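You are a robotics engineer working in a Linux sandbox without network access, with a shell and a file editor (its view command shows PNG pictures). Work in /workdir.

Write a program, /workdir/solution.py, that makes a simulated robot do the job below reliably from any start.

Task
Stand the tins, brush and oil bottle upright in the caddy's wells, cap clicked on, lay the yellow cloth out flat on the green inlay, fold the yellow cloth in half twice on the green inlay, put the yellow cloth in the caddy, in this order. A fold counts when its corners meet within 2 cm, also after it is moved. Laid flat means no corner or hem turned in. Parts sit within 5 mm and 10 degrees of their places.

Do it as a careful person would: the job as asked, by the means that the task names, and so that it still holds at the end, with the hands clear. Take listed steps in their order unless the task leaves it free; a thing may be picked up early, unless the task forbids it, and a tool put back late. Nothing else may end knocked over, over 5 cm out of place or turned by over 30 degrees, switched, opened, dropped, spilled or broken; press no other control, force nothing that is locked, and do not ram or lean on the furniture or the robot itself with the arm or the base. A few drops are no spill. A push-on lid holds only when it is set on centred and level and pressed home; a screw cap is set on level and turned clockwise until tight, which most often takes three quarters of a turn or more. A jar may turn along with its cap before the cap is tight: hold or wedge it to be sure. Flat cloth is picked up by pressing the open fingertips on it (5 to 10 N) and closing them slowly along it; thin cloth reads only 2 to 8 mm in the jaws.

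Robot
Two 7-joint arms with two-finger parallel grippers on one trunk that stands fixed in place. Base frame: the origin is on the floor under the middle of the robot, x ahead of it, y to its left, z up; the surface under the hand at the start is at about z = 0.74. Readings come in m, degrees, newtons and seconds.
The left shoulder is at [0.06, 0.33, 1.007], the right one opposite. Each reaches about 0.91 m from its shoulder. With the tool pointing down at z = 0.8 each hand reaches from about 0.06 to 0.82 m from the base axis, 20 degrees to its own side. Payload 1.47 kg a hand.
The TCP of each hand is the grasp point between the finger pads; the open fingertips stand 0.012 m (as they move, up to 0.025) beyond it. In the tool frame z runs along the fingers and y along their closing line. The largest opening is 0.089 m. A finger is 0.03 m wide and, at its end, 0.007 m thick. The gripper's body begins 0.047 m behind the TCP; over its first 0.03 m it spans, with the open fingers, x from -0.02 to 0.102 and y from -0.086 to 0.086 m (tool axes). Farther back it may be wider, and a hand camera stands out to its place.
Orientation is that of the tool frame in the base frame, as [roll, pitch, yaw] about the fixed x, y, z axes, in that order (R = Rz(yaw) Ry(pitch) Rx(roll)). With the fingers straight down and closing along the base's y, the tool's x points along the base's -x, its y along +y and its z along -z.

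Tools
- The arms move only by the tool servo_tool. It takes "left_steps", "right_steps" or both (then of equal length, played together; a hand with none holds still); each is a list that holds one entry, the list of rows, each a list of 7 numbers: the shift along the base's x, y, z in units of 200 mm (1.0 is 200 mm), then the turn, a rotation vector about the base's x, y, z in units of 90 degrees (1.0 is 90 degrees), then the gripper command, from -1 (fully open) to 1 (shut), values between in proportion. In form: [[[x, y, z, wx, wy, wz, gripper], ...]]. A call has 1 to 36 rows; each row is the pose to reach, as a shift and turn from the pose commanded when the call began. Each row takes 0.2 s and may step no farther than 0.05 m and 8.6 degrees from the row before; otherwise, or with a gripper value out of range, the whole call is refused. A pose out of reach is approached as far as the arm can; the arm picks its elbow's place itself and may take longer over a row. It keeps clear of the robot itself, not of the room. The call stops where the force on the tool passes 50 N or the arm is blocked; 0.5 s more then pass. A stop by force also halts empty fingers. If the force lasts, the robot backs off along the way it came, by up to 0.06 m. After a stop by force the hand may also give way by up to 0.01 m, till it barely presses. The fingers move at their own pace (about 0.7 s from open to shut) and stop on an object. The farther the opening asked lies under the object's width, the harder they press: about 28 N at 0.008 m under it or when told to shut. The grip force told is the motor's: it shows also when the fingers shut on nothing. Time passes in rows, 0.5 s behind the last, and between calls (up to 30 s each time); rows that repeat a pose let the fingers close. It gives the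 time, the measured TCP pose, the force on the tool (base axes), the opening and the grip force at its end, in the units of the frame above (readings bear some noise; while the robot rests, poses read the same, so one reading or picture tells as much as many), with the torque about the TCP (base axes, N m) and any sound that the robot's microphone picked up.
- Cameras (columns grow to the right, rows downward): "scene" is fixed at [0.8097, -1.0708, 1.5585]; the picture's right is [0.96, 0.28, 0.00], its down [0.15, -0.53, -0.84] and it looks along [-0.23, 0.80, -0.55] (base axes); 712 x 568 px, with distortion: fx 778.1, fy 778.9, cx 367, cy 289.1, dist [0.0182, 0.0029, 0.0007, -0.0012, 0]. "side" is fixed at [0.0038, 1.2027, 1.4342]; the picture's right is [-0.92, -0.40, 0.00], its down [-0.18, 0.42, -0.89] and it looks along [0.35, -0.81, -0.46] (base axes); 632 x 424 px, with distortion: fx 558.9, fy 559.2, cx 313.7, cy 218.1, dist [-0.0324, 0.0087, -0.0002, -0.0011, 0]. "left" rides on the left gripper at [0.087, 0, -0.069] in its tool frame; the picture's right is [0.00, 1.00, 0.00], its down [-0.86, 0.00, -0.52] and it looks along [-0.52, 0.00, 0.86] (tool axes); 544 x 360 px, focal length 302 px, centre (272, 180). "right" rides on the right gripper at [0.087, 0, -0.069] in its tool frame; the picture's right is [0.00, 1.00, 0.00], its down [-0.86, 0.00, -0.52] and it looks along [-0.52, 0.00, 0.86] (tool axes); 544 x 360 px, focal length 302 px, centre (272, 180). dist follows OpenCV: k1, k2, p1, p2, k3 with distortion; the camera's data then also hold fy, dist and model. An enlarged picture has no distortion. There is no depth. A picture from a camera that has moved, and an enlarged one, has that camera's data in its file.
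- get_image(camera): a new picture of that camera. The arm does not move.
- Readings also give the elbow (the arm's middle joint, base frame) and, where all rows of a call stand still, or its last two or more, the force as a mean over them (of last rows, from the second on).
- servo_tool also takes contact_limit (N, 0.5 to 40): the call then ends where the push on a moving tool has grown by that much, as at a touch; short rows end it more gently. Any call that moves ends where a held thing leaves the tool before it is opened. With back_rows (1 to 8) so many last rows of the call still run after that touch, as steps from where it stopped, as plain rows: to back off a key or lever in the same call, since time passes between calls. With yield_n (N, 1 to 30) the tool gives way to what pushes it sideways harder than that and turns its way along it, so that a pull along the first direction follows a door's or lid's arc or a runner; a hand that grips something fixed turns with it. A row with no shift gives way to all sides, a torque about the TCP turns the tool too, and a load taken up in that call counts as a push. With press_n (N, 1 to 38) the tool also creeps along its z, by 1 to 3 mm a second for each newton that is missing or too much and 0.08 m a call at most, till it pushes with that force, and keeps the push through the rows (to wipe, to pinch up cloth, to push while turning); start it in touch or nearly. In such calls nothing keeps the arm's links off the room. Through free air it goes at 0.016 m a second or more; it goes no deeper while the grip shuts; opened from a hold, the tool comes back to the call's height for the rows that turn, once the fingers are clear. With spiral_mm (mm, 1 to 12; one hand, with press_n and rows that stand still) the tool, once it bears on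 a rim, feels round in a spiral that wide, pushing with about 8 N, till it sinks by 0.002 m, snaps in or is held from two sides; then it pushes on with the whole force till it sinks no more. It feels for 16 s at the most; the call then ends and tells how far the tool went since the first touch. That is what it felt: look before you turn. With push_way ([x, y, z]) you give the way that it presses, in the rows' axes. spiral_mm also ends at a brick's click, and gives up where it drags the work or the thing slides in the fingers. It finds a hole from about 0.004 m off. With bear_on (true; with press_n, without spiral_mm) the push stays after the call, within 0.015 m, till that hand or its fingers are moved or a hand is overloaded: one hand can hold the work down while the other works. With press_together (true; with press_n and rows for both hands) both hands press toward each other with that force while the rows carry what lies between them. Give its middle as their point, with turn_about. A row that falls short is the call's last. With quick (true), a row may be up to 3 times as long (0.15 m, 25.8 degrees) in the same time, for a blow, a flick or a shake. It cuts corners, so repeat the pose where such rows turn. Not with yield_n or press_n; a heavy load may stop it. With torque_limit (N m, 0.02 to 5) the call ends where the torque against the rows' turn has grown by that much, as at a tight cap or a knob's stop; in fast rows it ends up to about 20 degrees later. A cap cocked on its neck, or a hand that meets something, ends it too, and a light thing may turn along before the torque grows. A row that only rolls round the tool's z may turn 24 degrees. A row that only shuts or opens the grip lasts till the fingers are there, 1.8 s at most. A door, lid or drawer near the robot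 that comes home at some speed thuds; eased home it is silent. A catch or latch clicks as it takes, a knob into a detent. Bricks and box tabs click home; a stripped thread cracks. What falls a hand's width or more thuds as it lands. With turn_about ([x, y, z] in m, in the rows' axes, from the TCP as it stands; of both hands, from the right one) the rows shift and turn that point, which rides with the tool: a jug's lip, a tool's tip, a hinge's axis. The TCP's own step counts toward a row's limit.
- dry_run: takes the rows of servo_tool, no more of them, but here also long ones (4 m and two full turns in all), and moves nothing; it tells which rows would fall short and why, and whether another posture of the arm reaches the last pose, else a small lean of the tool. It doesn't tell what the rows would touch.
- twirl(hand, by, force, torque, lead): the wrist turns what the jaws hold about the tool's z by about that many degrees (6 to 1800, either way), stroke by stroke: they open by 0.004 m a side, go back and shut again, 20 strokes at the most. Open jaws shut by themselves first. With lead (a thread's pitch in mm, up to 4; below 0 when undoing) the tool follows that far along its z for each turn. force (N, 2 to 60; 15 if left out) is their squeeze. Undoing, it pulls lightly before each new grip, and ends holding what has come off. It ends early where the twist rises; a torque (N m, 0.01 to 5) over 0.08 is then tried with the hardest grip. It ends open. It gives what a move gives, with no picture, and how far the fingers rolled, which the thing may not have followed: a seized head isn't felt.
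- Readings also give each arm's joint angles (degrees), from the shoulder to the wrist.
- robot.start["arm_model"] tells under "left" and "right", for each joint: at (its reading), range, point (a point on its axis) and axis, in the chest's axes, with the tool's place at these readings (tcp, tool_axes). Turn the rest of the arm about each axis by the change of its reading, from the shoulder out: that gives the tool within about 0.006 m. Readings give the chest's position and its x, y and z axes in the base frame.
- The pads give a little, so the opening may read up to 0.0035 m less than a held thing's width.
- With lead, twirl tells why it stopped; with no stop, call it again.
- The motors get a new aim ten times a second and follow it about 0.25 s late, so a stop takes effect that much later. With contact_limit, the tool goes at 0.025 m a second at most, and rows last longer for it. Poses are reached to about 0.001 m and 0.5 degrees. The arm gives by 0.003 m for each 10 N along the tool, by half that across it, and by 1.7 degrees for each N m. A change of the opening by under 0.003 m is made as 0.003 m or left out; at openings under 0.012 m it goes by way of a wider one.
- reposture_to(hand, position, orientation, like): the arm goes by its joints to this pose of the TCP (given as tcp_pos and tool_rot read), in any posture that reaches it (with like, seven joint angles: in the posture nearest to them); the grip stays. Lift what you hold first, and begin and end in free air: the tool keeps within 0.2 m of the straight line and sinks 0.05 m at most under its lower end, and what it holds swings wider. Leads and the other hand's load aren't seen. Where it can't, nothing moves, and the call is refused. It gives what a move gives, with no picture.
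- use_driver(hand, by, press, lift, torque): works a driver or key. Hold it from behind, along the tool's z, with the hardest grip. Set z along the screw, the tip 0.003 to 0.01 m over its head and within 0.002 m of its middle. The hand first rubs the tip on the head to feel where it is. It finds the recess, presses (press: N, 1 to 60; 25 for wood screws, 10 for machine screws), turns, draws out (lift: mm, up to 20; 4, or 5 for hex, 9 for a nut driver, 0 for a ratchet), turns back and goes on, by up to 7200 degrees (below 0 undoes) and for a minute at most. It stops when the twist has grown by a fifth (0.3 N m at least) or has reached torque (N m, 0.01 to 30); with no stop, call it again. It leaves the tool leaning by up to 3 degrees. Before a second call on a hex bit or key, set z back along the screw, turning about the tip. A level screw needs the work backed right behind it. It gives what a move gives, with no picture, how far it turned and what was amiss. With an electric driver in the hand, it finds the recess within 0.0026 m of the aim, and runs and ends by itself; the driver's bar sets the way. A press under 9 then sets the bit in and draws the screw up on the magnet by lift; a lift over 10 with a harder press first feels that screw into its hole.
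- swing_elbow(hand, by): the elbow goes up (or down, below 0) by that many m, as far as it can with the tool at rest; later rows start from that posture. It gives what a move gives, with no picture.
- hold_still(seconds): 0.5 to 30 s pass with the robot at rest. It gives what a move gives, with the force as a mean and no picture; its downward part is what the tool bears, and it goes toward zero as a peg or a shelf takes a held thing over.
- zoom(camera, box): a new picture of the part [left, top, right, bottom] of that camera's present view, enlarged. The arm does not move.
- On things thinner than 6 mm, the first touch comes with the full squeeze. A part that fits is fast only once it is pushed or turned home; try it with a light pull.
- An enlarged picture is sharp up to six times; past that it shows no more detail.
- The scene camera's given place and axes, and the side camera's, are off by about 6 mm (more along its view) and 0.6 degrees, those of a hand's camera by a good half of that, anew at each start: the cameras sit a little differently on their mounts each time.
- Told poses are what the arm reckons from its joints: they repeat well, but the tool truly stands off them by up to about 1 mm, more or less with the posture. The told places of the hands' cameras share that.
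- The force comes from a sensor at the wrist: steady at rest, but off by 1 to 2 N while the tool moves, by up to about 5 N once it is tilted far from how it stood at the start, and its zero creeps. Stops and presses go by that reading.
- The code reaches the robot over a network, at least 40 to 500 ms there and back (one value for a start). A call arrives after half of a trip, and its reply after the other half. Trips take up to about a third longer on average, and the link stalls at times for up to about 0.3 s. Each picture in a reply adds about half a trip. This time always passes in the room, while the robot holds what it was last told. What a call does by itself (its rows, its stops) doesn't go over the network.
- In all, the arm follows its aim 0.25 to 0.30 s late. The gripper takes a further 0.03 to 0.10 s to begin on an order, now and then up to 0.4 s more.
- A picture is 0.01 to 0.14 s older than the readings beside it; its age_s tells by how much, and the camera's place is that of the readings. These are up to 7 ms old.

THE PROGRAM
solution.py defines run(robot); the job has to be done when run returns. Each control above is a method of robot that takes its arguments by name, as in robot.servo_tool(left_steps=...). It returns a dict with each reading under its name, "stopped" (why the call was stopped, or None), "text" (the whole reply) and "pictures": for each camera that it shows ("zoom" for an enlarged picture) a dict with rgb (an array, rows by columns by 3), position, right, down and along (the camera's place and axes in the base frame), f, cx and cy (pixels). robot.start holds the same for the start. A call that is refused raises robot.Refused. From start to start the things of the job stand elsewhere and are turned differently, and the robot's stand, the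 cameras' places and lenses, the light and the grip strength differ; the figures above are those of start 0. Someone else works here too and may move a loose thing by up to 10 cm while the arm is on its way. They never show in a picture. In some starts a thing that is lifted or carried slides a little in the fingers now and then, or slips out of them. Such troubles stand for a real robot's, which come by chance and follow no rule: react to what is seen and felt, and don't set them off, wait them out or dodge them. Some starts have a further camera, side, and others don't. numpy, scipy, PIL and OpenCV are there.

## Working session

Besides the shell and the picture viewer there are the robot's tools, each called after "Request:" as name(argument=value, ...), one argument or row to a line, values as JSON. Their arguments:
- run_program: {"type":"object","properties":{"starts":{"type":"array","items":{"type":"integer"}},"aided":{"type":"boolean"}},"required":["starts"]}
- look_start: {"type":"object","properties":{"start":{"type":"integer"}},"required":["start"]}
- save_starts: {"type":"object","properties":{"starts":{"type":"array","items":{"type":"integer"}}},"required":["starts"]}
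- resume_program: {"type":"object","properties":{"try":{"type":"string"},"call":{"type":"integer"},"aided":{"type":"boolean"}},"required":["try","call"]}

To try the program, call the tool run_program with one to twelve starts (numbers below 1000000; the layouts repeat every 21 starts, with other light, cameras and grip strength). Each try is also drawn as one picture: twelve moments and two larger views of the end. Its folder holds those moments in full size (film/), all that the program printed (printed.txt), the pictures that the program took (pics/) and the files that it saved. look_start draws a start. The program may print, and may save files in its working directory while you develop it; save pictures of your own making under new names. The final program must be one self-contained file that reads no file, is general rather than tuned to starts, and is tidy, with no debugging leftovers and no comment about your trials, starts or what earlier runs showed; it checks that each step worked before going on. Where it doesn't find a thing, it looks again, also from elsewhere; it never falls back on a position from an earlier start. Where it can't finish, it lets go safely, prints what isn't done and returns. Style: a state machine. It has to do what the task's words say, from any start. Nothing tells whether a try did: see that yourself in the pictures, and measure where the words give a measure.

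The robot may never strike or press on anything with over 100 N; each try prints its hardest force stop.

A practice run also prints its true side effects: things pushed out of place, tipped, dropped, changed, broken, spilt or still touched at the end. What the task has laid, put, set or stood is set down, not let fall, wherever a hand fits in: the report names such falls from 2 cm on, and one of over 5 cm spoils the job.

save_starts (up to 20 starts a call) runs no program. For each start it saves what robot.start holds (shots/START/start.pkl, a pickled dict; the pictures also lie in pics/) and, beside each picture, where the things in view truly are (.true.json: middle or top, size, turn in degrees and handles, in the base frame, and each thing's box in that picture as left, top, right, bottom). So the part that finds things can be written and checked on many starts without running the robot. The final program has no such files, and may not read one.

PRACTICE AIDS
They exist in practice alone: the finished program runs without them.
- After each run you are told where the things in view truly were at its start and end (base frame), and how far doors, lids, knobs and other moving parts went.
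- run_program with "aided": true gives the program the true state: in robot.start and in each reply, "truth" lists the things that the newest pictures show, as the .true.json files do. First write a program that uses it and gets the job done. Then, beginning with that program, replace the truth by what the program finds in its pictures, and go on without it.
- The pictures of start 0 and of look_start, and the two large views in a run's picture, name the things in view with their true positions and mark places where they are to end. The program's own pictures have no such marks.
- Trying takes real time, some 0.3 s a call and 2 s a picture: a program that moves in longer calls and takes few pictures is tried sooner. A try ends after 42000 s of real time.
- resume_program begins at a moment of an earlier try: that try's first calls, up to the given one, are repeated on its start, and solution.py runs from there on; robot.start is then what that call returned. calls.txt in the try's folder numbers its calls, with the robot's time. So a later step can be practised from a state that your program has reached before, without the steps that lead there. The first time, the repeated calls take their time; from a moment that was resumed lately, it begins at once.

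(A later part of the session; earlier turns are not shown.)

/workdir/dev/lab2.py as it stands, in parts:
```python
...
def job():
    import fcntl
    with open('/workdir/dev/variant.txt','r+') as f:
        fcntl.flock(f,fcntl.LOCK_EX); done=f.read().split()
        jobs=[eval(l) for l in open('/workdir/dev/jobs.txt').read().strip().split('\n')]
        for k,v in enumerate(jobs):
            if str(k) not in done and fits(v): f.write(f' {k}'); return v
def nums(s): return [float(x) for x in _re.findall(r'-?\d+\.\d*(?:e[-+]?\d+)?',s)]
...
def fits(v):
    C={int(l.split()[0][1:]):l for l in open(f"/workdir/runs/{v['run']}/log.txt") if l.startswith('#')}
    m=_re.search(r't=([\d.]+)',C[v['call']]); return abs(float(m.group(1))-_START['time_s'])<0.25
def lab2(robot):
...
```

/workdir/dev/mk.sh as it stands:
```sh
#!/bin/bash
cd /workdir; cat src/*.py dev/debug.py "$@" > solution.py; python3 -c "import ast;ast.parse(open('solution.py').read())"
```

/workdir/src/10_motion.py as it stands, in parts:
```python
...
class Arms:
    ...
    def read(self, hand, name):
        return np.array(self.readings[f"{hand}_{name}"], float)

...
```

```bash
cd /workdir; cat src/50_room.py src/55_scout.py src/60_grips.py
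```

```text
# ----------------------------------------------------------------------------
# The caddy, and where everything stands
# ----------------------------------------------------------------------------

class Caddy:
    """Its own axes start in the middle of its top: x runs along the wells, y from them across the tray."""

    HALF = np.array([0.125, 0.1325])
    HEIGHT, DEPTH, WALL = 0.026, 0.021, 0.005
    TRAY_EDGE, WELL_ROW = -0.0625, -0.0975
    WELLS = {POLISH: (-0.089, 0.0255), WAX: (-0.02, 0.021), BOTTLE: (0.042, 0.0169), BRUSH: (0.098, 0.0079)}

    def __init__(self, top, yaw):
        self.top, self.yaw = np.array(top, float), yaw
        self.frame = turning(np.radians(yaw) * UP)

    def point(self, x, y, z=0.0):
        return self.top + self.frame @ [x, y, z]

    def local(self, points):
        return (points - self.top) @ self.frame

    def well(self, shape):
        """The middle of the floor of the shape's well."""
        return self.point(self.WELLS[shape][0], self.WELL_ROW, -self.DEPTH)

    def tray(self, x=0.0, y=0.0):
        return self.point(x, (self.TRAY_EDGE + self.HALF[1] - self.WALL) / 2 + y, -self.DEPTH)

    def over_tray(self, points):
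        x, y, _ = np.moveaxis(self.local(points), -1, 0)
        return (np.abs(x) < self.HALF[0] - self.WALL) & (y > self.TRAY_EDGE) & (y < self.HALF[1] - self.WALL)

    def distance(self, points):
        (a, b), w, p = self.HALF, self.WALL, self.local(points)
        boxes = np.array([(-a, -b, 0, a, self.TRAY_EDGE), (-a, -b, 0, w - a, b), (a - w, -b, 0, a, b),
                          (-a, b - w, 0, a, b), (-a, -b, -self.DEPTH, a, b)])
        p = p[..., None, :]
        excess = np.concatenate([np.maximum(boxes[:, :2] - p[..., :2], p[..., :2] - boxes[:, 3:]),
                                 p[..., 2:] - boxes[:, 2:3]], -1)
        return beyond(excess).min(-1)

    def edges(self, filled=()):
        a, b = self.HALF
        found = [ring((x, self.WELL_ROW, 0), r, 36) for shape, (x, r) in self.WELLS.items() if shape not in filled]
        found += [line((s * a, 0.006 - b, 0), (s * a, b - 0.006, 0), 30) for s in (-1, 1)]
        found += [line((0.01 - a, y, 0), (a - 0.01, y, 0), 30) for y in (-b, self.TRAY_EDGE, b)]
        return np.vstack([f[0] for f in found]), np.vstack([f[1] for f in found])

    def fit(self, views, slide, filled=(), spread=None):
        """The caddy that suits the pictures' edges, and how well. A spread for the caddy's shift and turn
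        that goes on with one for the camera's shift and turn also gives the camera's mounting error."""
        points, tangents = self.edges(filled)

        def carry(x, view, p):
            if len(x) > 4:
                view.correct(x[4:])
            return self.top + x[:3] + p @ (turning(x[3] * UP) @ self.frame).T

        x, share = fit_edges(views, lambda *_: (points, tangents @ self.frame.T), carry,
                             spread or (slide, slide, 0.0002, 4 * slide), slide)
        return Caddy(self.top + x[:3], self.yaw + np.degrees(x[3])), share, x[4:]

    @classmethod
    def find(cls, view, table, filled=()):
        """The caddy, if the picture shows most of it."""
        plan = Plan((0.15, -0.85), (1.15, 0.45), 0.003)
        teal = view.sample(view.colours["teal"], plan.points(table + cls.HEIGHT)) > 0.5
        for piece in pieces(opened(closed(teal, 3), 2), 1000)[:2]:
            middle, size, angle = cv2.minAreaRect(outline(piece).astype(np.float32))
            if np.abs(np.sort(size) * plan.cell - 2 * cls.HALF).max() < 0.03:
                top = at(plan.place(middle), table + cls.HEIGHT)
                fits = [cls(top, wrap(angle + 90 * k)).fit([view], 0.012, filled) for k in range(4)]
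                caddy, share, _ = max(fits, key=lambda fit: fit[1])
                if share > 0.45:
                    return caddy
        return None


class Room:
    """What is known of the table: its height, the caddy and the places of the parts."""

    def __init__(self):
        self.table = 0.74
        self.caddy = None
        self.places = {}
        self.stowed = []

    def goal(self, shape):
        if shape is CAP:
            return self.goal(BOTTLE)[0] + UP * (CAP_SEAT - BOTTLE.length / 2 + CAP.length / 2), UP
        return self.caddy.well(shape) + UP * shape.length / 2, UP

    def set_caddy(self, caddy):
        self.caddy = caddy
        self.places.update({shape: self.goal(shape) for shape in self.stowed})

    def clearance(self, centres, radii=0.0, without=None):
        """From spheres to the nearest thing, leaving out the part named."""
        distances = [centres[..., 2] - self.table, self.caddy.distance(centres)]
        distances += [shape.distance(place, centres) for shape, place in self.places.items() if shape is not without]
        return float((np.min(distances, axis=0) - radii).min())

    def resting(self, shape, xy, axis):
        """The centres that the shape has when it rests over the points xy."""
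        centres = np.concatenate([xy, np.full((len(xy), 1), self.table)], 1)
        caddy = self.caddy
        inside = (np.abs(caddy.local(centres)[:, :2]) < caddy.HALF).all(1)
        sunk = caddy.over_tray(centres)
        for owner, (_, radius) in caddy.WELLS.items():
            if standing(axis) and radius > shape.hold.width / 2:
                sunk |= np.linalg.norm(xy - caddy.well(owner)[:2], axis=1) < radius - shape.radius + 0.005
        centres[:, 2] += inside * caddy.HEIGHT - sunk * caddy.DEPTH + shape.half_height(axis)
        return centres

    def seeds(self, shape, views):
        """Patches of the shape's colours and of about its size: (view, pixel, height along the shape)."""
        points, _, areas, colours = shape.skin
        keys = sorted(set(colours) & {"red", "cream", "yellow", "blue", "black"})
        for view, colour, least in itertools.product(views, keys, (0.4, 0.9)):
            _, _, stats, middles = cv2.connectedComponentsWithStats((view.colours[colour] > least).astype(np.uint8))
            band = colours == colour
            spots = view.on_level(middles, self.table + 0.02)
            size = stats[:, cv2.CC_STAT_AREA] * (np.linalg.norm(spots - view.position, axis=1) / view.focal[0]) ** 2
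            ratio = np.abs(np.log(size / (0.12 * areas[band].sum()) + 1e-9))
            near = (np.abs(spots[:, :2] - [0.62, -0.1]) < [0.42, 0.6]).all(1)
            for k in [k for k in np.argsort(ratio) if ratio[k] < 1.7 and near[k]][:5]:
                yield view, middles[k], np.average(points[band, 2], weights=areas[band])

    def search(self, shape, views):
        """Places where the shape may rest, by the pictures' colours: [(likeness, place)], best first."""
        grid = np.stack(np.meshgrid(*[np.linspace(-1, 1, 7)] * 2), -1).reshape(-1, 2)

        def best_near(xy, axis, span):
            centres = self.resting(shape, xy + span * grid, axis)
            seeing = [view for view in views if view.sees(centres).mean() > 0.7]
            scores = sum((shape.likeness(view, centres, axis) for view in seeing), np.zeros(len(grid)))
            return scores.max() / (len(seeing) + 0.3 * (len(views) > 1) + 1e-9), (centres[np.argmax(scores)], axis)

        found, tried = [], collections.defaultdict(list)
        for (view, pixel, height), axis in itertools.product(self.seeds(shape, views), shape.resting_axes()):
            spot = view.on_level(pixel, self.table + shape.half_height(axis) + height * axis[2]) - height * axis
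            if all(norm(spot - other) > 0.005 for other in tried[tuple(axis)]):
                tried[tuple(axis)].append(spot)
                found.append(best_near(spot[:2], axis, 0.01))
        found = [max((best_near(centre[:2], turning(np.radians(turn) * UP) @ axis, 0.003) for turn in (0, -5, 5)), key=lambda f: f[0])
                 for _, (centre, axis) in sorted(found, key=lambda f: -f[0])[:16]]
        return sorted(found, key=lambda f: -f[0])


# ----------------------------------------------------------------------------
# Looking about with the hands' cameras
# ----------------------------------------------------------------------------

class Scout:
    PARKED = {"left": pose((0.36, 0.38, 1.08)), "right": pose((0.36, -0.38, 1.08))}
    LOOKOUTS = (((0.55, -0.27), 90), ((0.47, -0.2), 0), ((0.42, -0.33), -90),
                ((0.5, 0.0), 60), ((0.72, -0.3), 0), ((0.7, 0.0), 20))
    MOUNTING = (0.003, 0.003, 0.006, 0.006, 0.006, 0.006)

    def __init__(self, arms, eyes, room):
        self.arms, self.eyes, self.room = arms, eyes, room

    def way_to(self, goals, height=0.11, via=None):
        """The stations that take one or both hands to poses, over the top of everything on the table."""
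        def raised(q):
            return moved(q, UP * max(0, self.room.table + height - lowest(q)))

        starts = {h: self.arms.pose(h) for h in goals}
        stations = [{h: raised(poses[h]) for h in goals} for poses in (starts, via, goals) if poses]
        stations[0] = {h: drawn_in(h, q) for h, q in stations[0].items()}
        way = stations[:1] * 2 if any(stations[0][h][2] > starts[h][2] + 0.005 for h in goals) else []
        for a, b in zip(stations, stations[1:]):
            count = max(int(max(norm(b[h][:3] - a[h][:3]) / 0.13, norm(b[h][3:6] - a[h][3:6]) / 40)) + 1 for h in goals)
            way += [{h: drawn_in(h, raised(a[h] + (b[h] - a[h]) * k / count)) for h in goals} for k in range(1, count)]
            way += [b]
        if any(stations[-1][h][2] > goals[h][2] for h in goals):
            way += [stations[-1], goals]
        return way

    def travel(self, goals, height=0.11):
        self.arms.go(by_hand(self.way_to(goals, height)))
        for hand, q in goals.items():
            if q[6] == WIDE and lowest(q) > self.room.table + 0.25 and self.arms.is_wound_up(hand):
                self.arms.reposture(hand)

    def park(self, *hands):
        self.travel({h: self.PARKED[h] for h in hands})

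    def view_of(self, hand, target, distance, slants=(0, -15, -30), faces=range(-135, 136, 15)):
        """Goes to the handiest pose that looks at the target and takes a picture; None if there is none."""
        now, options = self.arms.pose(hand), []
        for (rank, slant), face in itertools.product(enumerate(slants), faces):
            q = viewing(target, distance, wrap(face), slant)
            q[2] += max(0, self.room.table + 0.105 - lowest(q))
            options.append((strain(hand, q) + rank + abs(q[3] - now[3]) / 400 + abs(q[3]) / 300, q))
        for _, q in sorted((o for o in options if o[0] < np.inf), key=lambda o: o[0])[:3]:
            try:
                self.travel({hand: q})
            except Trouble:
                continue
            return self.eyes.look(hand)
        return None

    def lookout(self, k):
        xy, face = self.LOOKOUTS[k]
        return self.view_of("right", at(xy, self.room.table), 0.48, (0,), (face, face / 2))

    def find_caddy(self):
        """Looks until the caddy shows; returns it with the picture."""
        for k in range(len(self.LOOKOUTS)):
            view = self.lookout(k)
            caddy = view and Caddy.find(view, self.room.table, self.room.stowed)
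            if caddy:
                return caddy, view
        raise Trouble("the caddy was not found")

    def measure_caddy(self):
        """Measures the caddy's place from several sides; the first time, also the table's height
        and the right camera's mounting error."""
        room = self.room
        caddy, first = self.find_caddy()
        views = [self.view_of("right", caddy.point(0, -0.07), 0.27, slants, faces)
                 for slants, faces in (((31, 15), (130, 110)), ((0,), (0,)), ((31, 15), (-130, -110)))]
        views = [first] + [view for view in views if view]
        known = "right" in self.eyes.correction
        spread = None if known else (0.014, 0.014, 0.008, 0.05) + self.MOUNTING
        caddy, share, correction = caddy.fit(views, 0.014, room.stowed, spread)
        log('   caddy', caddy.top, caddy.yaw, share, correction)  #DBG
        if share < 0.5 or len(views) < 3:
            raise Trouble("the views of the caddy do not agree")
        room.set_caddy(caddy)
        if not known:
            room.table = caddy.top[2] - caddy.HEIGHT
            self.adjust("right", correction, first)

    def calibrate_left(self):
        """Learns the left camera's mounting error from views of the caddy."""
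        caddy = self.room.caddy
        faces = outward("left", caddy.top) + np.array([0, -15, 15])
        views = [self.view_of("left", caddy.point(0, 0.03), distance, (-20, -30, -40, -50), faces)
                 for distance in (0.45, 0.3)]
        views = [view for view in views if view]
        if views:
            _, share, correction = caddy.fit(views, 0.014, self.room.stowed, (0.0002,) * 4 + self.MOUNTING)
            log('   left', len(views), share, correction)  #DBG
            if share > 0.3:
                return self.adjust("left", correction, views[0])
        raise Trouble("the left camera does not find the caddy where the right one did")

    def adjust(self, hand, correction, view):
        """Keeps a camera's mounting error, and the colour that it gives the table beside the caddy."""
        caddy = self.room.caddy
        beside = np.array([caddy.point(x, y, -caddy.HEIGHT) for x in (-0.2, -0.17, -0.145, 0.145, 0.17, 0.2)
                           for y in np.linspace(-0.12, 0.12, 13)])
        self.eyes.grey[hand] = np.median(view.sample(view.rgb, beside[view.sees(beside)]), axis=0)
        self.eyes.correction[hand] = correction

    def caddy_stands(self, view, least=0.45, slack=0.003):
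        """Whether the picture shows the caddy where it was measured."""
        caddy, share, _ = self.room.caddy.fit([view], 0.004, self.room.stowed)
        log('   caddy check', np.round((caddy.top - self.room.caddy.top) * 1000, 1), round(caddy.yaw - self.room.caddy.yaw, 2), round(share, 2))  #DBG
        return share > least and norm(caddy.top - self.room.caddy.top) < slack


# ----------------------------------------------------------------------------
# Planning how a part is taken, carried and put
# ----------------------------------------------------------------------------

# A grip's style: the height on the part where the fingers end, their angle from its axis, the camera's side,
# the width between the jaws, whether they take the part by its ends, and how far off the middle of their pads.
Style = collections.namedtuple("Style", "height angle flip width by_ends off")
Route = collections.namedtuple("Route", "width take way put start goal")


def grip_pose(shape, place, style, side, margin):
    """The right hand's pose that holds the shape; side is the direction from its axis toward the hand."""
    centre, axis = place
    c, s = heading(style.angle)
    z, x = -c * axis - s * side, s * axis - c * side
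    past = PAD if s < 0.01 else min(shape.hold.width / 2 - 0.0015, 0.012)
    if style.by_ends:
        x = np.cross(axis, z)
        tip = centre - past * side
    else:
        tip = centre + (style.height - shape.length / 2) * axis - past * side - PAD * np.sign(90 - style.angle) * x
    tip, x = tip + style.off * x, style.flip * x
    return pose_of("right", tip - tip_length(style.width) * z, np.stack([x, np.cross(z, x), z], 1), style.width + margin)


class Planner:
    """Ways to move one part in the room as it is now."""

    def __init__(self, room, shape):
        self.room, self.shape = room, shape
        self.known = {}

    def clearance(self, centres, radii=0.0):
        return self.room.clearance(centres, radii, without=self.shape)

    def stances(self, place, style, margins):
        """The poses of a style that are in reach and clear of the room, with their costs, cheapest first."""
        key = (*place[0], *place[1], *style, *margins)
        if key in self.known:
        axis, found = place[1], []
        for side in [at(heading(a), 0) for a in range(0, 360, 15)] if standing(axis) else [UP]:
            for rank, margin in enumerate(margins):
                q = grip_pose(self.shape, place, style, unit(side - (side @ axis) * axis), margin)
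                cost = strain("right", q) + strain("right", moved(q, 0.05 * UP))
                if norm(q[4:6]) > 75 or cost == np.inf or self.clearance(*wrist_spheres("right", q)) < 0:
                    break
                centres, radii = hand_spheres(q)
                near = self.clearance(centres + np.array([0.006, 0.02, 0.04])[:, None, None] * UP, radii)
                if near > 0.003 and self.clearance(centres, radii) > 0.0005:
                    found.append((cost + 0.5 * rank + 200 * max(0, 0.007 - near), q))
                    if near > 0.007:
                        break
        self.known[key] = sorted(found, key=lambda f: f[0])[:8]

    def grips(self, start, goal):
        """Pairs of poses that take the part at the start and put it at the goal, with costs, cheapest first."""
        hold, length, found = self.shape.hold, self.shape.length, []
        holds = [(hold.top, 0), (hold.across, 90), (length - hold.top, 180)]
        if self.room.caddy.over_tray(start[0]):
            holds += [(hold.aslant, a) for a in (33, 38, 43, 48)] + [(length - hold.aslant, 135)]
        cramped = self.clearance(self.shape.rims(start) + 0.015 * UP) < 0.0145
        offs = (0, 0.006, -0.006, 0.0115, -0.0115) if cramped else (0,)
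        styles = [Style(*how, flip, hold.width, False, off) for how in holds for flip in (1, -1) for off in offs]
        if length < 0.05 and not standing(start[1]) and not standing(goal[1]):
            styles += [Style(0, 90, flip, length, True, off) for flip in (1, -1) for off in offs]
        for style in styles:
            takes = self.stances(start, style, (0.022, 0.013, 0.008))
            puts = self.stances(goal, style, (0.012,)) if takes else []
            awkward = style.by_ends + 150 * abs(style.off)
            found += [(a + b + awkward + norm(take[3:6] - put[3:6]) / 200 + abs(take[3]) / 400, style.width, take, put)
                      for (a, take), (b, put) in itertools.product(takes, puts)]
        return sorted(found, key=lambda f: f[0])

    def way(self, start, take, put, mouth):
        """The lowest clear way from above the pose `take` to above `put`, where the part's foot is over `mouth`."""
        held = (self.shape.rims(start) - take[:3]) @ axes(take)

        def lifted(q, foot):
            return moved(q, UP * max(0.01, foot - (q[:3] + held @ axes(q).T)[:, 2].min()))

        def clear(a, b):
            count = int(max(norm(a[:3] - b[:3]) / 0.008, norm(a[3:6] - b[3:6]) / 6)) + 2
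            return all(self.clearance(q[:3] + held @ axes(q).T) > 0.0065 and self.clearance(*hand_spheres(q)) > 0.0065
                       for q in np.linspace(a, b, count))

        aside = at(across(unit(put[:2] - take[:2])), 0)
        for extra in (0, 0.012, 0.025, 0.045, 0.07, 0.09):
            level = self.room.caddy.top[2] + 0.009 + extra
            first, last = lifted(take, level), lifted(put, max(level, mouth + 0.009))
            if not (clear(first, first) and clear(last, last)):
                continue
            if clear(first, last):
                return [first, last]
            for off, share in itertools.product((0, 0.05, -0.05, 0.1, -0.1), (0.7, 0.4, 1.0, 0.0)):
                via = moved(first + share * (last - first), off * aside, z=last[2] if share > 0.5 else None)
                if in_reach("right", via) and clear(first, via) and clear(via, last):
                    return [first, via, via, last]
        return None

    def stopovers(self, start, goal):
        """Places in the tray that the part can be brought to, first those from which it goes on best."""
        shape, found = self.shape, []
        ways = [shape.lying(yaw) for yaw in range(0, 360, 30)] + [UP] * (shape.hold.width > 0.02)
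        ways += [start[1]] * bool(shape is CAP and standing(start[1]) and not self.room.caddy.over_tray(start[0]))
        for x, axis in itertools.product((-0.06, 0.0, 0.06), ways):
            place = (self.room.caddy.tray(x) + shape.half_height(axis) * UP, axis)
            other = norm(place[0] - start[0]) > 0.03 or axis @ start[1] < 0.95
            there = other and self.clearance(shape.rims(place) + 0.02 * UP) > 0.012 and self.grips(start, place)
            if there:
                onward = self.grips(place, goal)
                found.append((there[0][0] + (2 * onward[0][0] if onward else 50) + abs(x), place))
        return [place for _, place in sorted(found, key=lambda f: f[0])]
```

```bash
cd /workdir; cat src/65_stower.py; nproc; free -g
```

```text
# ----------------------------------------------------------------------------
# Finding, taking and putting the parts with the right hand
# ----------------------------------------------------------------------------

class Stower:
    def __init__(self, scout):
        self.scout, self.arms, self.eyes, self.room = scout, scout.arms, scout.eyes, scout.room
        self.route = None

    def close_up(self, view, shape, place):
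        return self.eyes.zoom("right", view, place[0] + (shape.rims(place) - place[0]) * (1 + 0.024 / shape.length))

    def survey(self, wanted):
        """Looks over the table from more and more places until the wanted part is made out."""
        room = self.room
        views, loose = [], [shape for shape in PARTS if shape not in room.stowed]
        for k in range(len(Scout.LOOKOUTS)):
            view = self.scout.lookout(k)
            if view and not views and not self.scout.caddy_stands(view):
                self.scout.measure_caddy()
            views = views[-1:] + [view] if view else views
            if view is None or len(views) < 2:
                continue
            for shape in list(loose):
                found = self.candidates(shape, views)
                log('   survey', k, shape.name, [(round(f[0], 2), np.round(f[1][0], 3).tolist()) for f in found[:1]])  #DBG
                if found and found[0][0] > 0.5:
                    room.places[shape] = found[0][1]
                    loose.remove(shape)
                else:
                    room.places.pop(shape, None)
            if wanted not in loose:
                return
        raise Trouble(f"the {wanted.name} was not found")

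    def candidates(self, shape, views):
        """Places where the part may be, best first, but for those in another part or in the dark of an empty well."""
        room, goal = self.room, self.room.goal(shape)
        wells = [room.caddy.well(owner) for owner in Caddy.WELLS if owner not in room.stowed] if shape is CAP else []
        found = [(likeness, place) for likeness, place in room.search(shape, views)
                 if all(other.distance(p, place[0]) > 0 for other, p in room.places.items() if other is not shape)
                 and all(norm((well - place[0])[:2]) > 0.012 for well in wells)]
        if shape is CAP and BOTTLE in room.stowed:
            found.append((min(CAP.likeness(view, goal[0][None], UP)[0] for view in views), goal))
        return sorted(found, key=lambda f: -f[0])

    def locate(self, shape):
        """Measures a part's place from close above; False if it is not about where it was last seen."""
        guess = self.room.places[shape][0]
        for _ in range(2):
            view = self.scout.view_of("right", guess, 0.23)
            found = self.candidates(shape, [view]) if view else []
            if not found or found[0][0] < 0.4:
                return False
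            best, (centre, _) = max(found, key=lambda f: f[0] - 0.5 * norm(f[1][0] - guess))
            if norm((centre - guess)[:2]) < 0.035:
                break
            guess = centre
        found = [f for f in found if f[0] > best - 0.35 and norm(f[1][0] - centre) < 0.045]
        close = self.eyes.zoom("right", view, centre + (shape.length / 2 + 0.018) * np.vstack([np.eye(3), -np.eye(3)]))
        fits = [(*shape.fit(place, [close], above=self.hidden_below(place)), likeness) for likeness, place in found]
        place, share, _ = max(fits, key=lambda f: f[1] + 0.4 * f[2])
        log('   locate', shape.name, np.round(place[0], 4), np.round(place[1], 2), round(share, 2), round(_, 2)); logtruth(shape, place)  #DBG
        if share < 0.5:
            return False
        self.room.places[shape] = self.open_end_down(place, close) if shape is CAP else place
        return self.others_in_place(view, shape)

    def hidden_below(self, place):
        caddy = self.room.caddy
        in_block = (np.abs(caddy.local(place[0])[:2]) < caddy.HALF).all() and not caddy.over_tray(place[0])
        return caddy.top[2] if in_block else 0.0

    def others_in_place(self, view, shape):
        """Whether the taller loose parts that the picture shows are still where they were."""
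        return all(other.likeness(view, centre[None], axis)[0] > 0.15
                   for other, (centre, axis) in self.room.places.items()
                   if other is not shape and other not in self.room.stowed and other.half_height(axis) > 0.012
                   and view.sees(other.rims((centre, axis))).all())

    def open_end_down(self, place, top_view):
        """The cap's place with its axis from the open end to the closed one, found by looking into its ends."""
        centre, axis = place

        def hollowness(view, end):
            (middle, way), share = CAP.fit((centre, -end), [view], RESTING, 0.003)
            face, light = middle - way * CAP.length / 2, view.rgb.astype(np.float32).mean(-1) + 2
            inner, rim = (np.median(view.sample(light, face + ring((0, 0, 0), r, 24)[0] @ frame_about(way).T))
                          for r in (0.004, 0.0077))
            log('   hollow', np.round(end, 2), round(inner / rim, 2), round(share, 2))  #DBG
            return (0.75 - inner / rim) * (share > 0.4)

        if standing(axis):
            return centre, -UP if hollowness(top_view, UP) > 0 else UP
        evidence = 0.5 * (CAP.fit(place, [top_view])[1] - CAP.fit((centre, -axis), [top_view])[1])
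        log('   chamfer', round(evidence, 2))  #DBG
        for sign in (1, -1) if evidence > 0 else (-1, 1):
            end = -sign * axis
            view = abs(evidence) < 0.3 and self.scout.view_of("right", centre, 0.25, (55, 45),
                                                              azimuth(end) + np.array([0, 20, -20]))
            if view:
                evidence += sign * hollowness(self.close_up(view, CAP, place), end)
        return centre, axis if evidence > 0 else -axis

    def plan(self, shape):
        """How the part gets to its goal, or first into the tray, lying or standing so that it can go on."""
        room, start, goal = self.room, self.room.places[shape], self.room.goal(shape)
        planner = Planner(room, shape)

        def route_to(place, mouth):
            for _, width, take, put in planner.grips(start, place)[:10]:
                way = planner.way(start, moved(take, opening=width), moved(put, opening=width), mouth)
                if way and self.arms.can_follow({"right": [way[0], take] + way + [put]}):
                    return Route(width, take, way, put, start, place)
            return None

        route = route_to(goal, room.goal(BOTTLE)[0][2] + BOTTLE.length / 2 if shape is CAP else room.caddy.top[2])
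        if route is None:
            for place in planner.stopovers(start, goal)[:6]:
                route = route or route_to(place, room.caddy.top[2])
        if route is None:
            raise Trouble(f"no way was found to carry the {shape.name}")
        log('   route', shape.name, 'take', np.round(route.take, 3).tolist(), 'put', np.round(route.put, 3).tolist(), 'way z', [round(float(q[2]), 3) for q in route.way], np.round(route.goal[1], 2))  #DBG
        self.route = route

    def holds(self):
        return (self.route is not None and self.arms.opening["right"] < self.route.width
                and -0.005 < self.arms.width("right") - self.route.width < 0.004)

    def pick(self, shape):
        """Takes the part after a last look at it; returns its place in the tool's axes."""
        arms, route = self.arms, self.route
        top = shape.rims(route.start)[:, 2].max()
        self.scout.travel({"right": moved(route.take, UP * (top + 0.016 - lowest(route.take)))})
        close = self.close_up(self.eyes.look("right"), shape, route.start)
        place, share = shape.fit(route.start, [close], above=self.hidden_below(route.start))
        off = at((place[0] - route.start[0])[:2], 0)
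        log('   hover', np.round(off * 1000, 1), round(np.degrees(np.arccos(min(1, place[1] @ route.start[1]))), 1), round(share, 2))  #DBG
        if share < (0.4 if norm(off) < 0.003 else 0.6) or place[1] @ route.start[1] < 0.99:
            raise Trouble(f"the {shape.name} has moved")
        off *= 0.5 if norm(off) < 0.0025 else 1
        take = moved(route.take, off)
        arms.move({"right": [moved(arms.pose("right"), off), take]}, step=0.005, contact_limit=5)
        if arms.pose("right")[2] > take[2] + 0.003:
            raise Trouble(f"the fingers met something at the {shape.name}")
        arms.move({"right": [moved(take, opening=route.width - 0.008)] * 2})
        if not self.holds():
            raise Trouble(f"the jaws missed the {shape.name}")
        del self.room.places[shape]
        frame = arms.frame("right")
        return (route.start[0] + off - arms.read("right", "tcp_pos")) @ frame, route.start[1] @ frame

    def carry(self, shape):
        way = [moved(q, opening=self.arms.opening["right"]) for q in self.route.way]
        self.arms.go({"right": way[:1] * 2 + way[1:]}, step=0.025, turn=6)
        if not self.holds():
            raise Trouble(f"the {shape.name} has slipped out")

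    def held_place(self, held):
        frame = self.arms.frame("right")
        return self.arms.read("right", "tcp_pos") + frame @ held[0], frame @ held[1]

    def regard_held(self, shape, held):
        """The part's place in the tool's axes as the camera shows it now."""
        frame, place = self.arms.frame("right"), self.held_place(held)
        close = self.close_up(self.eyes.look("right"), shape, place)
        seen, share = shape.fit(place, [close], (0.004, 0.0002, 0.006, 0.002, 0.12, 0.002), 0.008, frame)
        shift, tilt = seen[0] - place[0], np.degrees(np.arccos(min(1, seen[1] @ place[1])))
        log('   held', np.round(shift @ frame * 1000, 1), round(tilt, 1), round(share, 2)); logtruth(shape, place); logtruth(shape, seen)  #DBG
        if share < 0.5 or (norm(shift) < 0.002 and tilt < 3):
            return held
        return (seen[0] - self.arms.read("right", "tcp_pos")) @ frame, seen[1] @ frame

    def pose_for(self, held, goal):
        """The pose near the present one that has the held part at the goal."""
        now, (_, axis) = self.arms.pose("right"), self.held_place(held)
        frame = turning(np.cross(axis, goal[1])) @ self.arms.frame("right")
        face, lean = face_and_lean(frame, now[3])
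        return pose(goal[0] - frame @ held[0], face, lean, now[6])

    def lower(self, put):
        """Goes down to a pose until the part bears; returns how far above the pose it came to rest."""
        arms = self.arms
        arms.move({"right": [moved(put, z=arms.pose("right")[2])]}, step=0.005)
        arms.move({"right": [moved(put, -0.0015 * UP)]}, step=0.004, contact_limit=4)
        return arms.pose("right")[2] - put[2]

    def put(self, shape, held, goal):
        """Lowers the held part onto the goal; a broad one feels its way into its well if it lands on the rim."""
        arms, put, in_tray = self.arms, self.pose_for(held, goal), self.room.caddy.over_tray(goal[0])
        short = self.lower(put)
        log('   put short', round(short * 1000, 1))  #DBG
        for width in (4, 7) if shape.hold.width > 0.02 and not in_tray else ():
            if short > 0.009 and self.holds():
                arms.move({"right": [arms.pose("right")] * 2}, press_n=8, push_way=[0, 0, -1], spiral_mm=width)
                if arms.pose("right")[2] - put[2] < short - 0.0015:
                    self.lower(moved(arms.pose("right"), z=put[2]))
                short = arms.pose("right")[2] - put[2]
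                log('   spiral short', round(short * 1000, 1))  #DBG
        if not self.holds():
            raise Trouble(f"the {shape.name} has slipped out")
        if short > (0.018 if in_tray else 0.009):
            raise Trouble(f"the {shape.name} does not go home")
        self.let_go()
        self.room.places[shape] = goal

    def let_go(self):
        """Opens the jaws a little and draws them straight up."""
        arms = self.arms
        here = moved(arms.pose("right"), opening=max(arms.opening["right"], arms.width("right") + 0.012))
        arms.move({"right": [here, here]})
        self.route = None
        arms.go({"right": [moved(here, 0.012 * UP), moved(here, UP * max(0.02, self.room.table + 0.11 - lowest(here)))]},
                step=0.02)

    def put_back(self):
        """Takes what the hand holds back the way it came, and sets it down where it was taken."""
        now = self.arms.pose("right")
        way = [moved(q, 0.008 * UP, opening=now[6]) for q in self.route.way]
        nearest = min(range(len(way)), key=lambda k: norm((way[k] - now)[:2]))
        self.arms.go({"right": [moved(now, z=max(now[2], way[nearest][2]))] + way[nearest::-1]}, step=0.025, turn=6)
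        self.lower(moved(self.route.take, -0.004 * UP, opening=now[6]))
        self.let_go()

    def is_home(self, shape, slants=(35, 20, -25)):
        """Looks whether the part stands upright at its goal, with the caddy where it was."""
        goal = self.room.goal(shape)
        view = self.scout.view_of("right", goal[0], 0.24, slants)
        if view is None:
            return False
        spread = (0.003, 0.003, 0.003 if shape is CAP else 0.0005, 0.05, 0.05, 0.05)
        (centre, axis), share = shape.fit(goal, [self.close_up(view, shape, goal)], spread, above=self.hidden_below(goal))
        log('   CHECK', np.round((centre - goal[0]) * 1000, 1), np.round(axis, 3), share); logtruth(shape, (centre, axis))  #DBG
        return (share > 0.5 and norm(centre - goal[0]) < 0.0045 and axis[2] > np.cos(np.radians(8))
                and self.scout.caddy_stands(view, 0.3, 0.005))

    def press_cap(self):
        """Presses the cap with the shut fingertips, harder and harder, until it is heard to snap."""
        arms, top = self.arms, self.room.goal(CAP)[0] + UP * CAP.length / 2
        over = by_tip("right", top + 0.015 * UP, 0.0)
        self.scout.travel({"right": over})
        if not arms.move({"right": [moved(over, -0.022 * UP)]}, step=0.003, contact_limit=3):
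            raise Trouble("the fingers did not meet the cap")
        before = arms.snaps
        for force in (10, 19, 28, 38, 38):
            if arms.snaps == before:
                eased = moved(arms.pose("right"), at(np.clip(0.0005 * arms.force("right")[:2], -0.003, 0.003), 0))
                arms.move({"right": [eased] * 6}, press_n=force, push_way=[0, 0, -1])
        arms.shift("right", 0.05 * UP)
        return arms.snaps > before
2
               total        used        free      shared  buff/cache   available
Mem:               3           0           3           0           0           3
Swap:              0           0           0
```

```bash
cd /workdir; cat > dev/jobs.txt <<'E'
dict(run='061_start7',call=435,do='lvl',aim=0.018,lean=35,ins=(0.026,0.026))
dict(run='061_start4',call=503,do='lvl',aim=0.018,lean=35,ins=(0.026,0.026))
dict(run='061_start13',call=399,do='lvl',aim=0.018,lean=35,ins=(0.026,0.026))
dict(run='061_start22',call=428,do='lvl',aim=0.018,lean=35,ins=(0.026,0.026))
E
: > dev/variant.txt; dev/mk.sh dev/lab2.py dev/m14.py; for s in 7 4 13 22; do grep -E "SHEET|=====" runs/061_start$s/log.txt | tail -12 | cut -c1-260; echo; done
```

```text
===== look_at_cloth None 409
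   SHEET k10 area 1.012 L [418, 413] W [296, 296] short [-5, -2, 1, 1, 1, 1, 2, 1, -1, 2] over [-16, -45, -69] | open 0.99 c [[430, 51, 14], [430, 343, 14], [26, 350, 7], [18, 58, 1]] pairs [412, 404, 292, 292, 503, 501]
===== fold_cloth None 414
===== look_at_cloth None 434
   SHEET k11 area 0.511 L [208, 207] W [299, 299] short  over [-26, -47, -70] | open 0.5 c [[32, 49, 0], [28, 344, 1], [30, 342, 14], [30, 53, 2]] pairs [5, 13, 295, 289, 293, 291]
===== fold_cloth None 438
===== look_at_cloth None 457
   SHEET k12 area 0.268 L [162, 149] W [211, 210] short  over [-16, -129, -77] | open 0.27 c [[19, 144, 6], [17, 147, 10], [34, 141, 20], [34, 137, 1]] pairs [17, 21, 5, 19, 21, 22]
===== stow_cloth None 462
===== check_cloth None 485
   SHEET k13 area 0.257 L [203, 213] W [155, 147] short  over [-126, 200, -460] | open 0.26 c [[135, -44, 13], [136, -43, 15], [133, -65, 23], [132, -51, 5]] pairs [11, 24, 2, 23, 23, 13]
===== finish None 487

===== look_at_cloth None 479
   SHEET k13 area 0.978 L [409, 408] W [295, 289] short [3, 4, 4, 4, 7, 7, 1, 2, 2, -1] over [-5, -49, -42] | open 1.0 c [[8, 85, 5], [35, 379, 0], [449, 343, 0], [423, 52, 0]] pairs [416, 416, 295, 292, 511, 507]
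===== fold_cloth None 484
===== look_at_cloth None 502
   SHEET k14 area 0.497 L [204, 205] W [296, 294] short  over [-20, -49, -66] | open 0.5 c [[25, 57, 6], [25, 352, 0], [29, 356, 0], [28, 59, 0]] pairs [7, 6, 295, 297, 299, 293]
===== fold_cloth None 506
===== look_at_cloth None 525
   SHEET k15 area 0.260 L [156, 148] W [208, 207] short  over [-12, -131, -65] | open 0.27 c [[33, 145, 0], [25, 148, 2], [14, 159, 2], [27, 150, 1]] pairs [8, 16, 9, 16, 24, 3]
===== stow_cloth None 530
===== check_cloth None 554
   SHEET k16 area 0.255 L [200, 213] W [153, 148] short  over [-127, 202, -440] | open 0.26 c [[127, -65, 5], [130, -64, 9], [133, -50, 8], [129, -58, 6]] pairs [7, 14, 5, 9, 16, 7]
===== finish None 556

===== look_at_cloth None 373
   SHEET k8 area 1.000 L [413, 414] W [298, 291] short [-1, -2, 0, 0, 4, 4, 2, 3, 1, 9] over [-24, -53, -57] | open 0.99 c [[439, 56, 2], [429, 337, 10], [39, 369, 2], [24, 78, 11]] pairs [416, 391, 281, 292, 508, 481]
===== fold_cloth None 380
===== look_at_cloth None 398
   SHEET k9 area 0.515 L [210, 208] W [300, 300] short  over [-22, -48, -72] | open 0.51 c [[30, 51, 3], [28, 347, 0], [27, 350, 4], [30, 69, 18]] pairs [23, 5, 296, 281, 299, 279]
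===== fold_cloth None 403
===== look_at_cloth None 422
   SHEET k10 area 0.262 L [150, 151] W [212, 212] short  over [-21, -133, -74] | open 0.26 c [[20, 149, 3], [26, 146, 2], [24, 141, 8], [36, 141, 0]] pairs [18, 8, 7, 14, 10, 11]
===== stow_cloth None 428
===== check_cloth None 451
   SHEET k11 area 0.264 L [207, 209] W [160, 150] short  over [-131, 197, -453] | open 0.27 c [[138, -34, 10], [135, -55, 9], [131, -60, 13], [132, -51, 5]] pairs [19, 8, 21, 12, 27, 6]
===== finish None 453

===== look_at_cloth None 401
   SHEET k10 area 0.998 L [413, 414] W [295, 293] short [-1, -2, 3, 3, 4, 4, 4, 4, 3, 2] over [-7, 6, -75] | open 0.99 c [[53, -6, 0], [5, 284, 0], [414, 350, 0], [455, 71, 7]] pairs [409, 414, 294, 282, 507, 498]
===== fold_cloth None 408
===== look_at_cloth None 427
   SHEET k11 area 0.513 L [208, 207] W [299, 301] short  over [-23, -46, -72] | open 0.51 c [[27, 52, 11], [27, 339, 0], [29, 349, 0], [32, 57, 9]] pairs [7, 10, 287, 292, 297, 282]
===== fold_cloth None 432
===== look_at_cloth None 451
   SHEET k12 area 0.267 L [156, 151] W [217, 207] short  over [-19, -128, -77] | open 0.26 c [[35, 138, 0], [42, 130, 6], [27, 130, 1], [29, 144, 0]] pairs [8, 16, 12, 14, 11, 20]
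===== stow_cloth None 459
===== check_cloth None 483
   SHEET k13 area 0.255 L [202, 214] W [155, 146] short  over [-115, 203, -456] | open 0.26 c [[122, -64, 5], [120, -71, 21], [120, -57, 25], [127, -61, 5]] pairs [6, 15, 18, 22, 21, 20]
===== finish None 485
```

Request:
resume_program(
  try="061_start7",
  call=435,
  aided=true,
)

```text
start 7: the program crashed; ended at 800 s after 0 calls; force stops 0; side effects: none; picture: runs/062_start7/film.png
truly, at the start (base frame, m): polish tin middle [0.439, -0.23, 0.762], turned -92.0 degrees; wax tin middle [0.479, -0.295, 0.762], turned -85.0 degrees; oil bottle middle [0.433, -0.451, 0.782], turned 28.0 degrees; dusting brush middle [0.497, -0.063, 0.748], turned -4.0 degrees; black bottle cap middle [0.446, -0.369, 0.749], turned 129.0 degrees; yellow cloth middle [0.687, -0.032, 0.758], its own corners [[0.623, 0.007, 0.741], [0.565, -0.059, 0.748], [0.799, -0.102, 0.741], [0.744, 0.098, 0.741]], 28% lying open; green inlay top [0.688, 0.177, 0.74], turned -90.0 degrees; caddy top [0.648, -0.288, 0.745], turned -90.0 degrees; blue t-shirt middle [0.595, 0.332, 0.762], its own corners (two of the hem, then the upper outer ends) [[0.544, 0.309, 0.743], [0.599, 0.338, 0.742], [0.627, 0.27, 0.741], [0.551, 0.447, 0.741]], the middle of its top edge [0.64, 0.367, 0.742], 22% lying open; caddy middle [0.648, -0.32, 0.753], turned -90.0 degrees
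truly, at the end (base frame, m): polish tin middle [0.559, -0.42, 0.767], turned -92.0 degrees; wax tin middle [0.628, -0.419, 0.767], turned -86.0 degrees; oil bottle middle [0.691, -0.419, 0.787], turned 28.0 degrees; dusting brush middle [0.746, -0.418, 0.789], turned -75.0 degrees; black bottle cap middle [0.691, -0.419, 0.822], turned -119.0 degrees; yellow cloth middle [0.537, 0.03, 0.742], its own corners [[0.442, -0.12, 0.741], [0.436, 0.174, 0.742], [0.439, 0.175, 0.754], [0.438, -0.112, 0.746]], 50% lying open; green inlay top [0.688, 0.177, 0.74], turned -90.0 degrees; caddy top [0.648, -0.288, 0.745], turned -90.0 degrees; caddy middle [0.648, -0.321, 0.753], turned -90.0 degrees
Traceback (most recent call last):
  File "solution.py", line 2422, in run
    v,J,A,F=lab2(robot)
            ~~~~^^^^^^^
  File "solution.py", line 2384, in lab2
    v=job(); log('JOB',v); inlay,caddy,left,right=setup(v.get('base',v['run']))
                                                        ^^^^^
AttributeError: 'NoneType' object has no attribute 'get'
```

Request:
resume_program(
  try="061_start22",
  call=428,
  aided=true,
)

```text
start 22: the program crashed; ended at 772 s after 0 calls; force stops 1, the hardest at 57 N; side effects: club tee was pushed out of place; picture: runs/063_start22/film.png
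truly, at the start (base frame, m): polish tin middle [0.452, -0.123, 0.762], turned -169.0 degrees; wax tin middle [0.474, -0.237, 0.762], turned -139.0 degrees; oil bottle middle [0.457, -0.323, 0.782], turned -27.0 degrees; dusting brush middle [0.471, 0.048, 0.748], turned 33.0 degrees; black bottle cap middle [0.405, -0.233, 0.749], turned 4.0 degrees; yellow cloth middle [0.657, 0.104, 0.759], its own corners [[0.609, 0.146, 0.741], [0.543, 0.116, 0.759], [0.728, 0.013, 0.743], [0.719, 0.21, 0.745]], 24% lying open; green inlay top [0.688, 0.327, 0.74], turned -90.0 degrees; caddy top [0.648, -0.138, 0.745], turned -90.0 degrees; caddy middle [0.648, -0.17, 0.753], turned -90.0 degrees; blue t-shirt middle [0.594, 0.482, 0.762], its own corners (two of the hem, then the upper outer ends) [[0.544, 0.459, 0.743], [0.599, 0.488, 0.742], [0.627, 0.42, 0.741], [0.551, 0.597, 0.741]], the middle of its top edge [0.64, 0.517, 0.742], 22% lying open
truly, at the end (base frame, m): polish tin middle [0.727, -0.233, 0.767], turned -176.0 degrees; wax tin middle [0.795, -0.239, 0.767], turned -145.0 degrees; oil bottle middle [0.856, -0.247, 0.787], turned -33.0 degrees; dusting brush middle [0.913, -0.253, 0.789], turned 70.0 degrees; black bottle cap middle [0.856, -0.247, 0.822], turned -99.0 degrees; yellow cloth middle [0.521, -0.278, 0.756], its own corners [[0.514, -0.258, 0.787], [0.601, -0.291, 0.753], [0.504, -0.279, 0.744], [0.493, -0.237, 0.741]], 19% lying open; green inlay top [0.688, 0.327, 0.74], turned -90.0 degrees; caddy top [0.83, -0.113, 0.745], turned -97.0 degrees
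Traceback (most recent call last):
  File "solution.py", line 2422, in run
    v,J,A,F=lab2(robot)
            ~~~~^^^^^^^
  File "solution.py", line 2384, in lab2
    v=job(); log('JOB',v); inlay,caddy,left,right=setup(v.get('base',v['run']))
                                                        ^^^^^
AttributeError: 'NoneType' object has no attribute 'get'
```

```bash
cd /workdir; ls -lt runs | head -5; cat dev/variant.txt
```

```text
total 456
drwxr-xr-x 3 agent agent 4096 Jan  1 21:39 063_start22
drwxr-xr-x 3 agent agent 4096 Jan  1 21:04 062_start7
drwxr-xr-x 4 agent agent 4096 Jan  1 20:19 061_start18
drwxr-xr-x 4 agent agent 4096 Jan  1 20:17 061_start26
```

```bash
cd /workdir; python3 - <<'E'
s=open('dev/lab2.py').read()
s=s.replace("if str(k) not in done and fits(v):","if str(k) not in done:")
open('dev/lab2.py','w').write(s)
E
cat > dev/jobs.txt <<'E'
dict(run='061_start7',call=435,do='lvl',aim=0.018,lean=35,ins=(0.026,0.026))
E
: > dev/variant.txt; dev/mk.sh dev/lab2.py dev/m14.py
```

```text
(no output)
```

Request:
resume_program(
  try="061_start7",
  call=435,
  aided=true,
)

```text
start 7: the program ran to its end; ended at 857 s after 38 calls; force stops 0; side effects: none; picture: runs/064_start7/film.png
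truly, at the start (base frame, m): polish tin middle [0.439, -0.23, 0.762], turned -92.0 degrees; wax tin middle [0.479, -0.295, 0.762], turned -85.0 degrees; oil bottle middle [0.433, -0.451, 0.782], turned 28.0 degrees; dusting brush middle [0.497, -0.063, 0.748], turned -4.0 degrees; black bottle cap middle [0.446, -0.369, 0.749], turned 129.0 degrees; yellow cloth middle [0.687, -0.032, 0.758], its own corners [[0.623, 0.007, 0.741], [0.565, -0.059, 0.748], [0.799, -0.102, 0.741], [0.744, 0.098, 0.741]], 28% lying open; green inlay top [0.688, 0.177, 0.74], turned -90.0 degrees; caddy top [0.648, -0.288, 0.745], turned -90.0 degrees; blue t-shirt middle [0.595, 0.332, 0.762], its own corners (two of the hem, then the upper outer ends) [[0.544, 0.309, 0.743], [0.599, 0.338, 0.742], [0.627, 0.27, 0.741], [0.551, 0.447, 0.741]], the middle of its top edge [0.64, 0.367, 0.742], 22% lying open; caddy middle [0.648, -0.32, 0.753], turned -90.0 degrees
truly, at the end (base frame, m): polish tin middle [0.559, -0.42, 0.767], turned -92.0 degrees; wax tin middle [0.628, -0.419, 0.767], turned -86.0 degrees; oil bottle middle [0.691, -0.419, 0.787], turned 28.0 degrees; dusting brush middle [0.746, -0.418, 0.789], turned -75.0 degrees; black bottle cap middle [0.691, -0.419, 0.822], turned -119.0 degrees; yellow cloth middle [0.487, 0.085, 0.745], its own corners [[0.358, 0.127, 0.722], [0.348, 0.141, 0.71], [0.439, -0.057, 0.75], [0.471, -0.047, 0.741]], 38% lying open; green inlay top [0.688, 0.177, 0.74], turned -90.0 degrees; caddy top [0.648, -0.288, 0.745], turned -90.0 degrees; caddy middle [0.648, -0.321, 0.753], turned -90.0 degrees
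```

```bash
cd /workdir; d=$(ls -d runs/* | tail -1); echo $d; grep -vE "^#" $d/log.txt | cut -c1-250; ls $d
```

```text
runs/064_start7
JOB {'run': '061_start7', 'call': 435, 'do': 'lvl', 'aim': 0.018, 'lean': 35, 'ins': (0.026, 0.026)}
   inlay 0.40900000000000003 -0.179 0.242 0 [0.64730875, -0.32131159, 0.76726461] 0.08808636124743491 [0.003311109148757016, -0.0031430152142124515, -0.004173937760497233, 0.0014736953335817188, 0.0006588728311184239, -0.00033277116634028566]
   caddy [0.64730875, -0.32131159, 0.76726461] 0.08808636124743491 1.0 [-0.00222695, 0.00337502, 0.00148308, -0.00331806, 0.00049499, -0.00303368]
   kept 0 look
   SHEET k0 area 0.514 L [208, 208] W [301, 299] short  over [-26, -56, -60] | open 0.5 c [[33, 59, 0], [27, 353, 1], [30, 354, 13], [29, 67, 5]] pairs [10, 12, 294, 287, 295, 286]
   press left 9.4 1.6 [-0.06 -6.3 ]
   press right 7.6 -0.66 [0.83 6.21]
   press left 9.7 1.64 [-0.85 -6.21]
   press right 9.2 0.17 [1.13 5.71]
   press left 9.1 1.91 [-1.43 -6.02]
   press right 9.4 0.3 [1.13 5.71]
   press left 9.7 0.19 [-2.02 -6.33]
   press right 9.0 -0.48 [0.74 5.81]
   press left 9.6 0.11 [-2.02 -6.33]
   press right 9.1 -0.05 [1.19 5.72]
   SLACK [(0.0044, 4.9), (0.0032, 3.3)]
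   PINCH 9 [0.002, 0.0023] [[-89.257, 0.078, -5.999, 0.034], [-89.257, -0.078, 5.999, 0.034]]
   SHOT pinched [[0, -137, -4], [2, 136, -4], [3, 130, 5], [-4, -128, 2]] max 273 w [0.002, 0.0023]
   SHOT hung [[94, 73, -26], [-37, 105, -25], [-54, -96, 25], [-2, -82, 26]] max 230 w [0.002, 0.0023]
   SHOT laid [[-48, 86, -8], [-57, 100, -20], [38, -100, 18], [67, -86, 10]] max 227 w [0.002, 0.0023]
   SHOT free [[-46, 86, -9], [-56, 100, -21], [35, -98, 19], [67, -88, 10]] max 227 w [0.02, 0.0204]
   kept 1 look
   SHEET k1 area 0.374 L [170, 223] W [260, 248] short  over [46, -118, -32] | open 0.38 c [[-51, 306, -19], [-61, 320, -31], [30, 122, 9], [62, 132, 0]] pairs [208, 222, 21, 35, 203, 227]
calls.txt
film
film.png
k00_look.pkl
k01_look.pkl
log.txt
pics
printed.txt
s020_pinched.png
s024_hung.png
s029_laid.png
s033_free.png
solution.py
```

```bash
cd /workdir; python3 - <<'E'
import cv2,glob,numpy as np
fs=sorted(glob.glob('runs/064_start7/s0*.png'))
ims=[cv2.resize(cv2.imread(f),(600,480)) for f in fs]
cv2.imwrite('/tmp/a.png',np.vstack([np.hstack(ims[:2]),np.hstack(ims[2:4])]))
E
cat > dev/shots.py <<'E'
import cv2,glob,numpy as np,sys
d=sys.argv[1] if len(sys.argv)>1 else sorted(glob.glob('/workdir/runs/*'))[-1]
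fs=sorted(glob.glob(d+'/s[0-9]*.png'))
if len(sys.argv)>2: fs=[fs[int(k)] for k in sys.argv[2].split(',')]
n=2 if len(fs)<=4 else 3; W=1200//n; H=W*4//5
ims=[cv2.putText(cv2.resize(cv2.imread(f),(W,H)),f.split('/')[-1][:-4],(5,18),0,0.6,(0,0,255),2) for f in fs]
ims+=[ims[0]*0]*(-len(ims)%n)
cv2.imwrite('/tmp/a.png',np.vstack([np.hstack(ims[k:k+n]) for k in range(0,len(ims),n)]))
E
```

```text
(no output)
```

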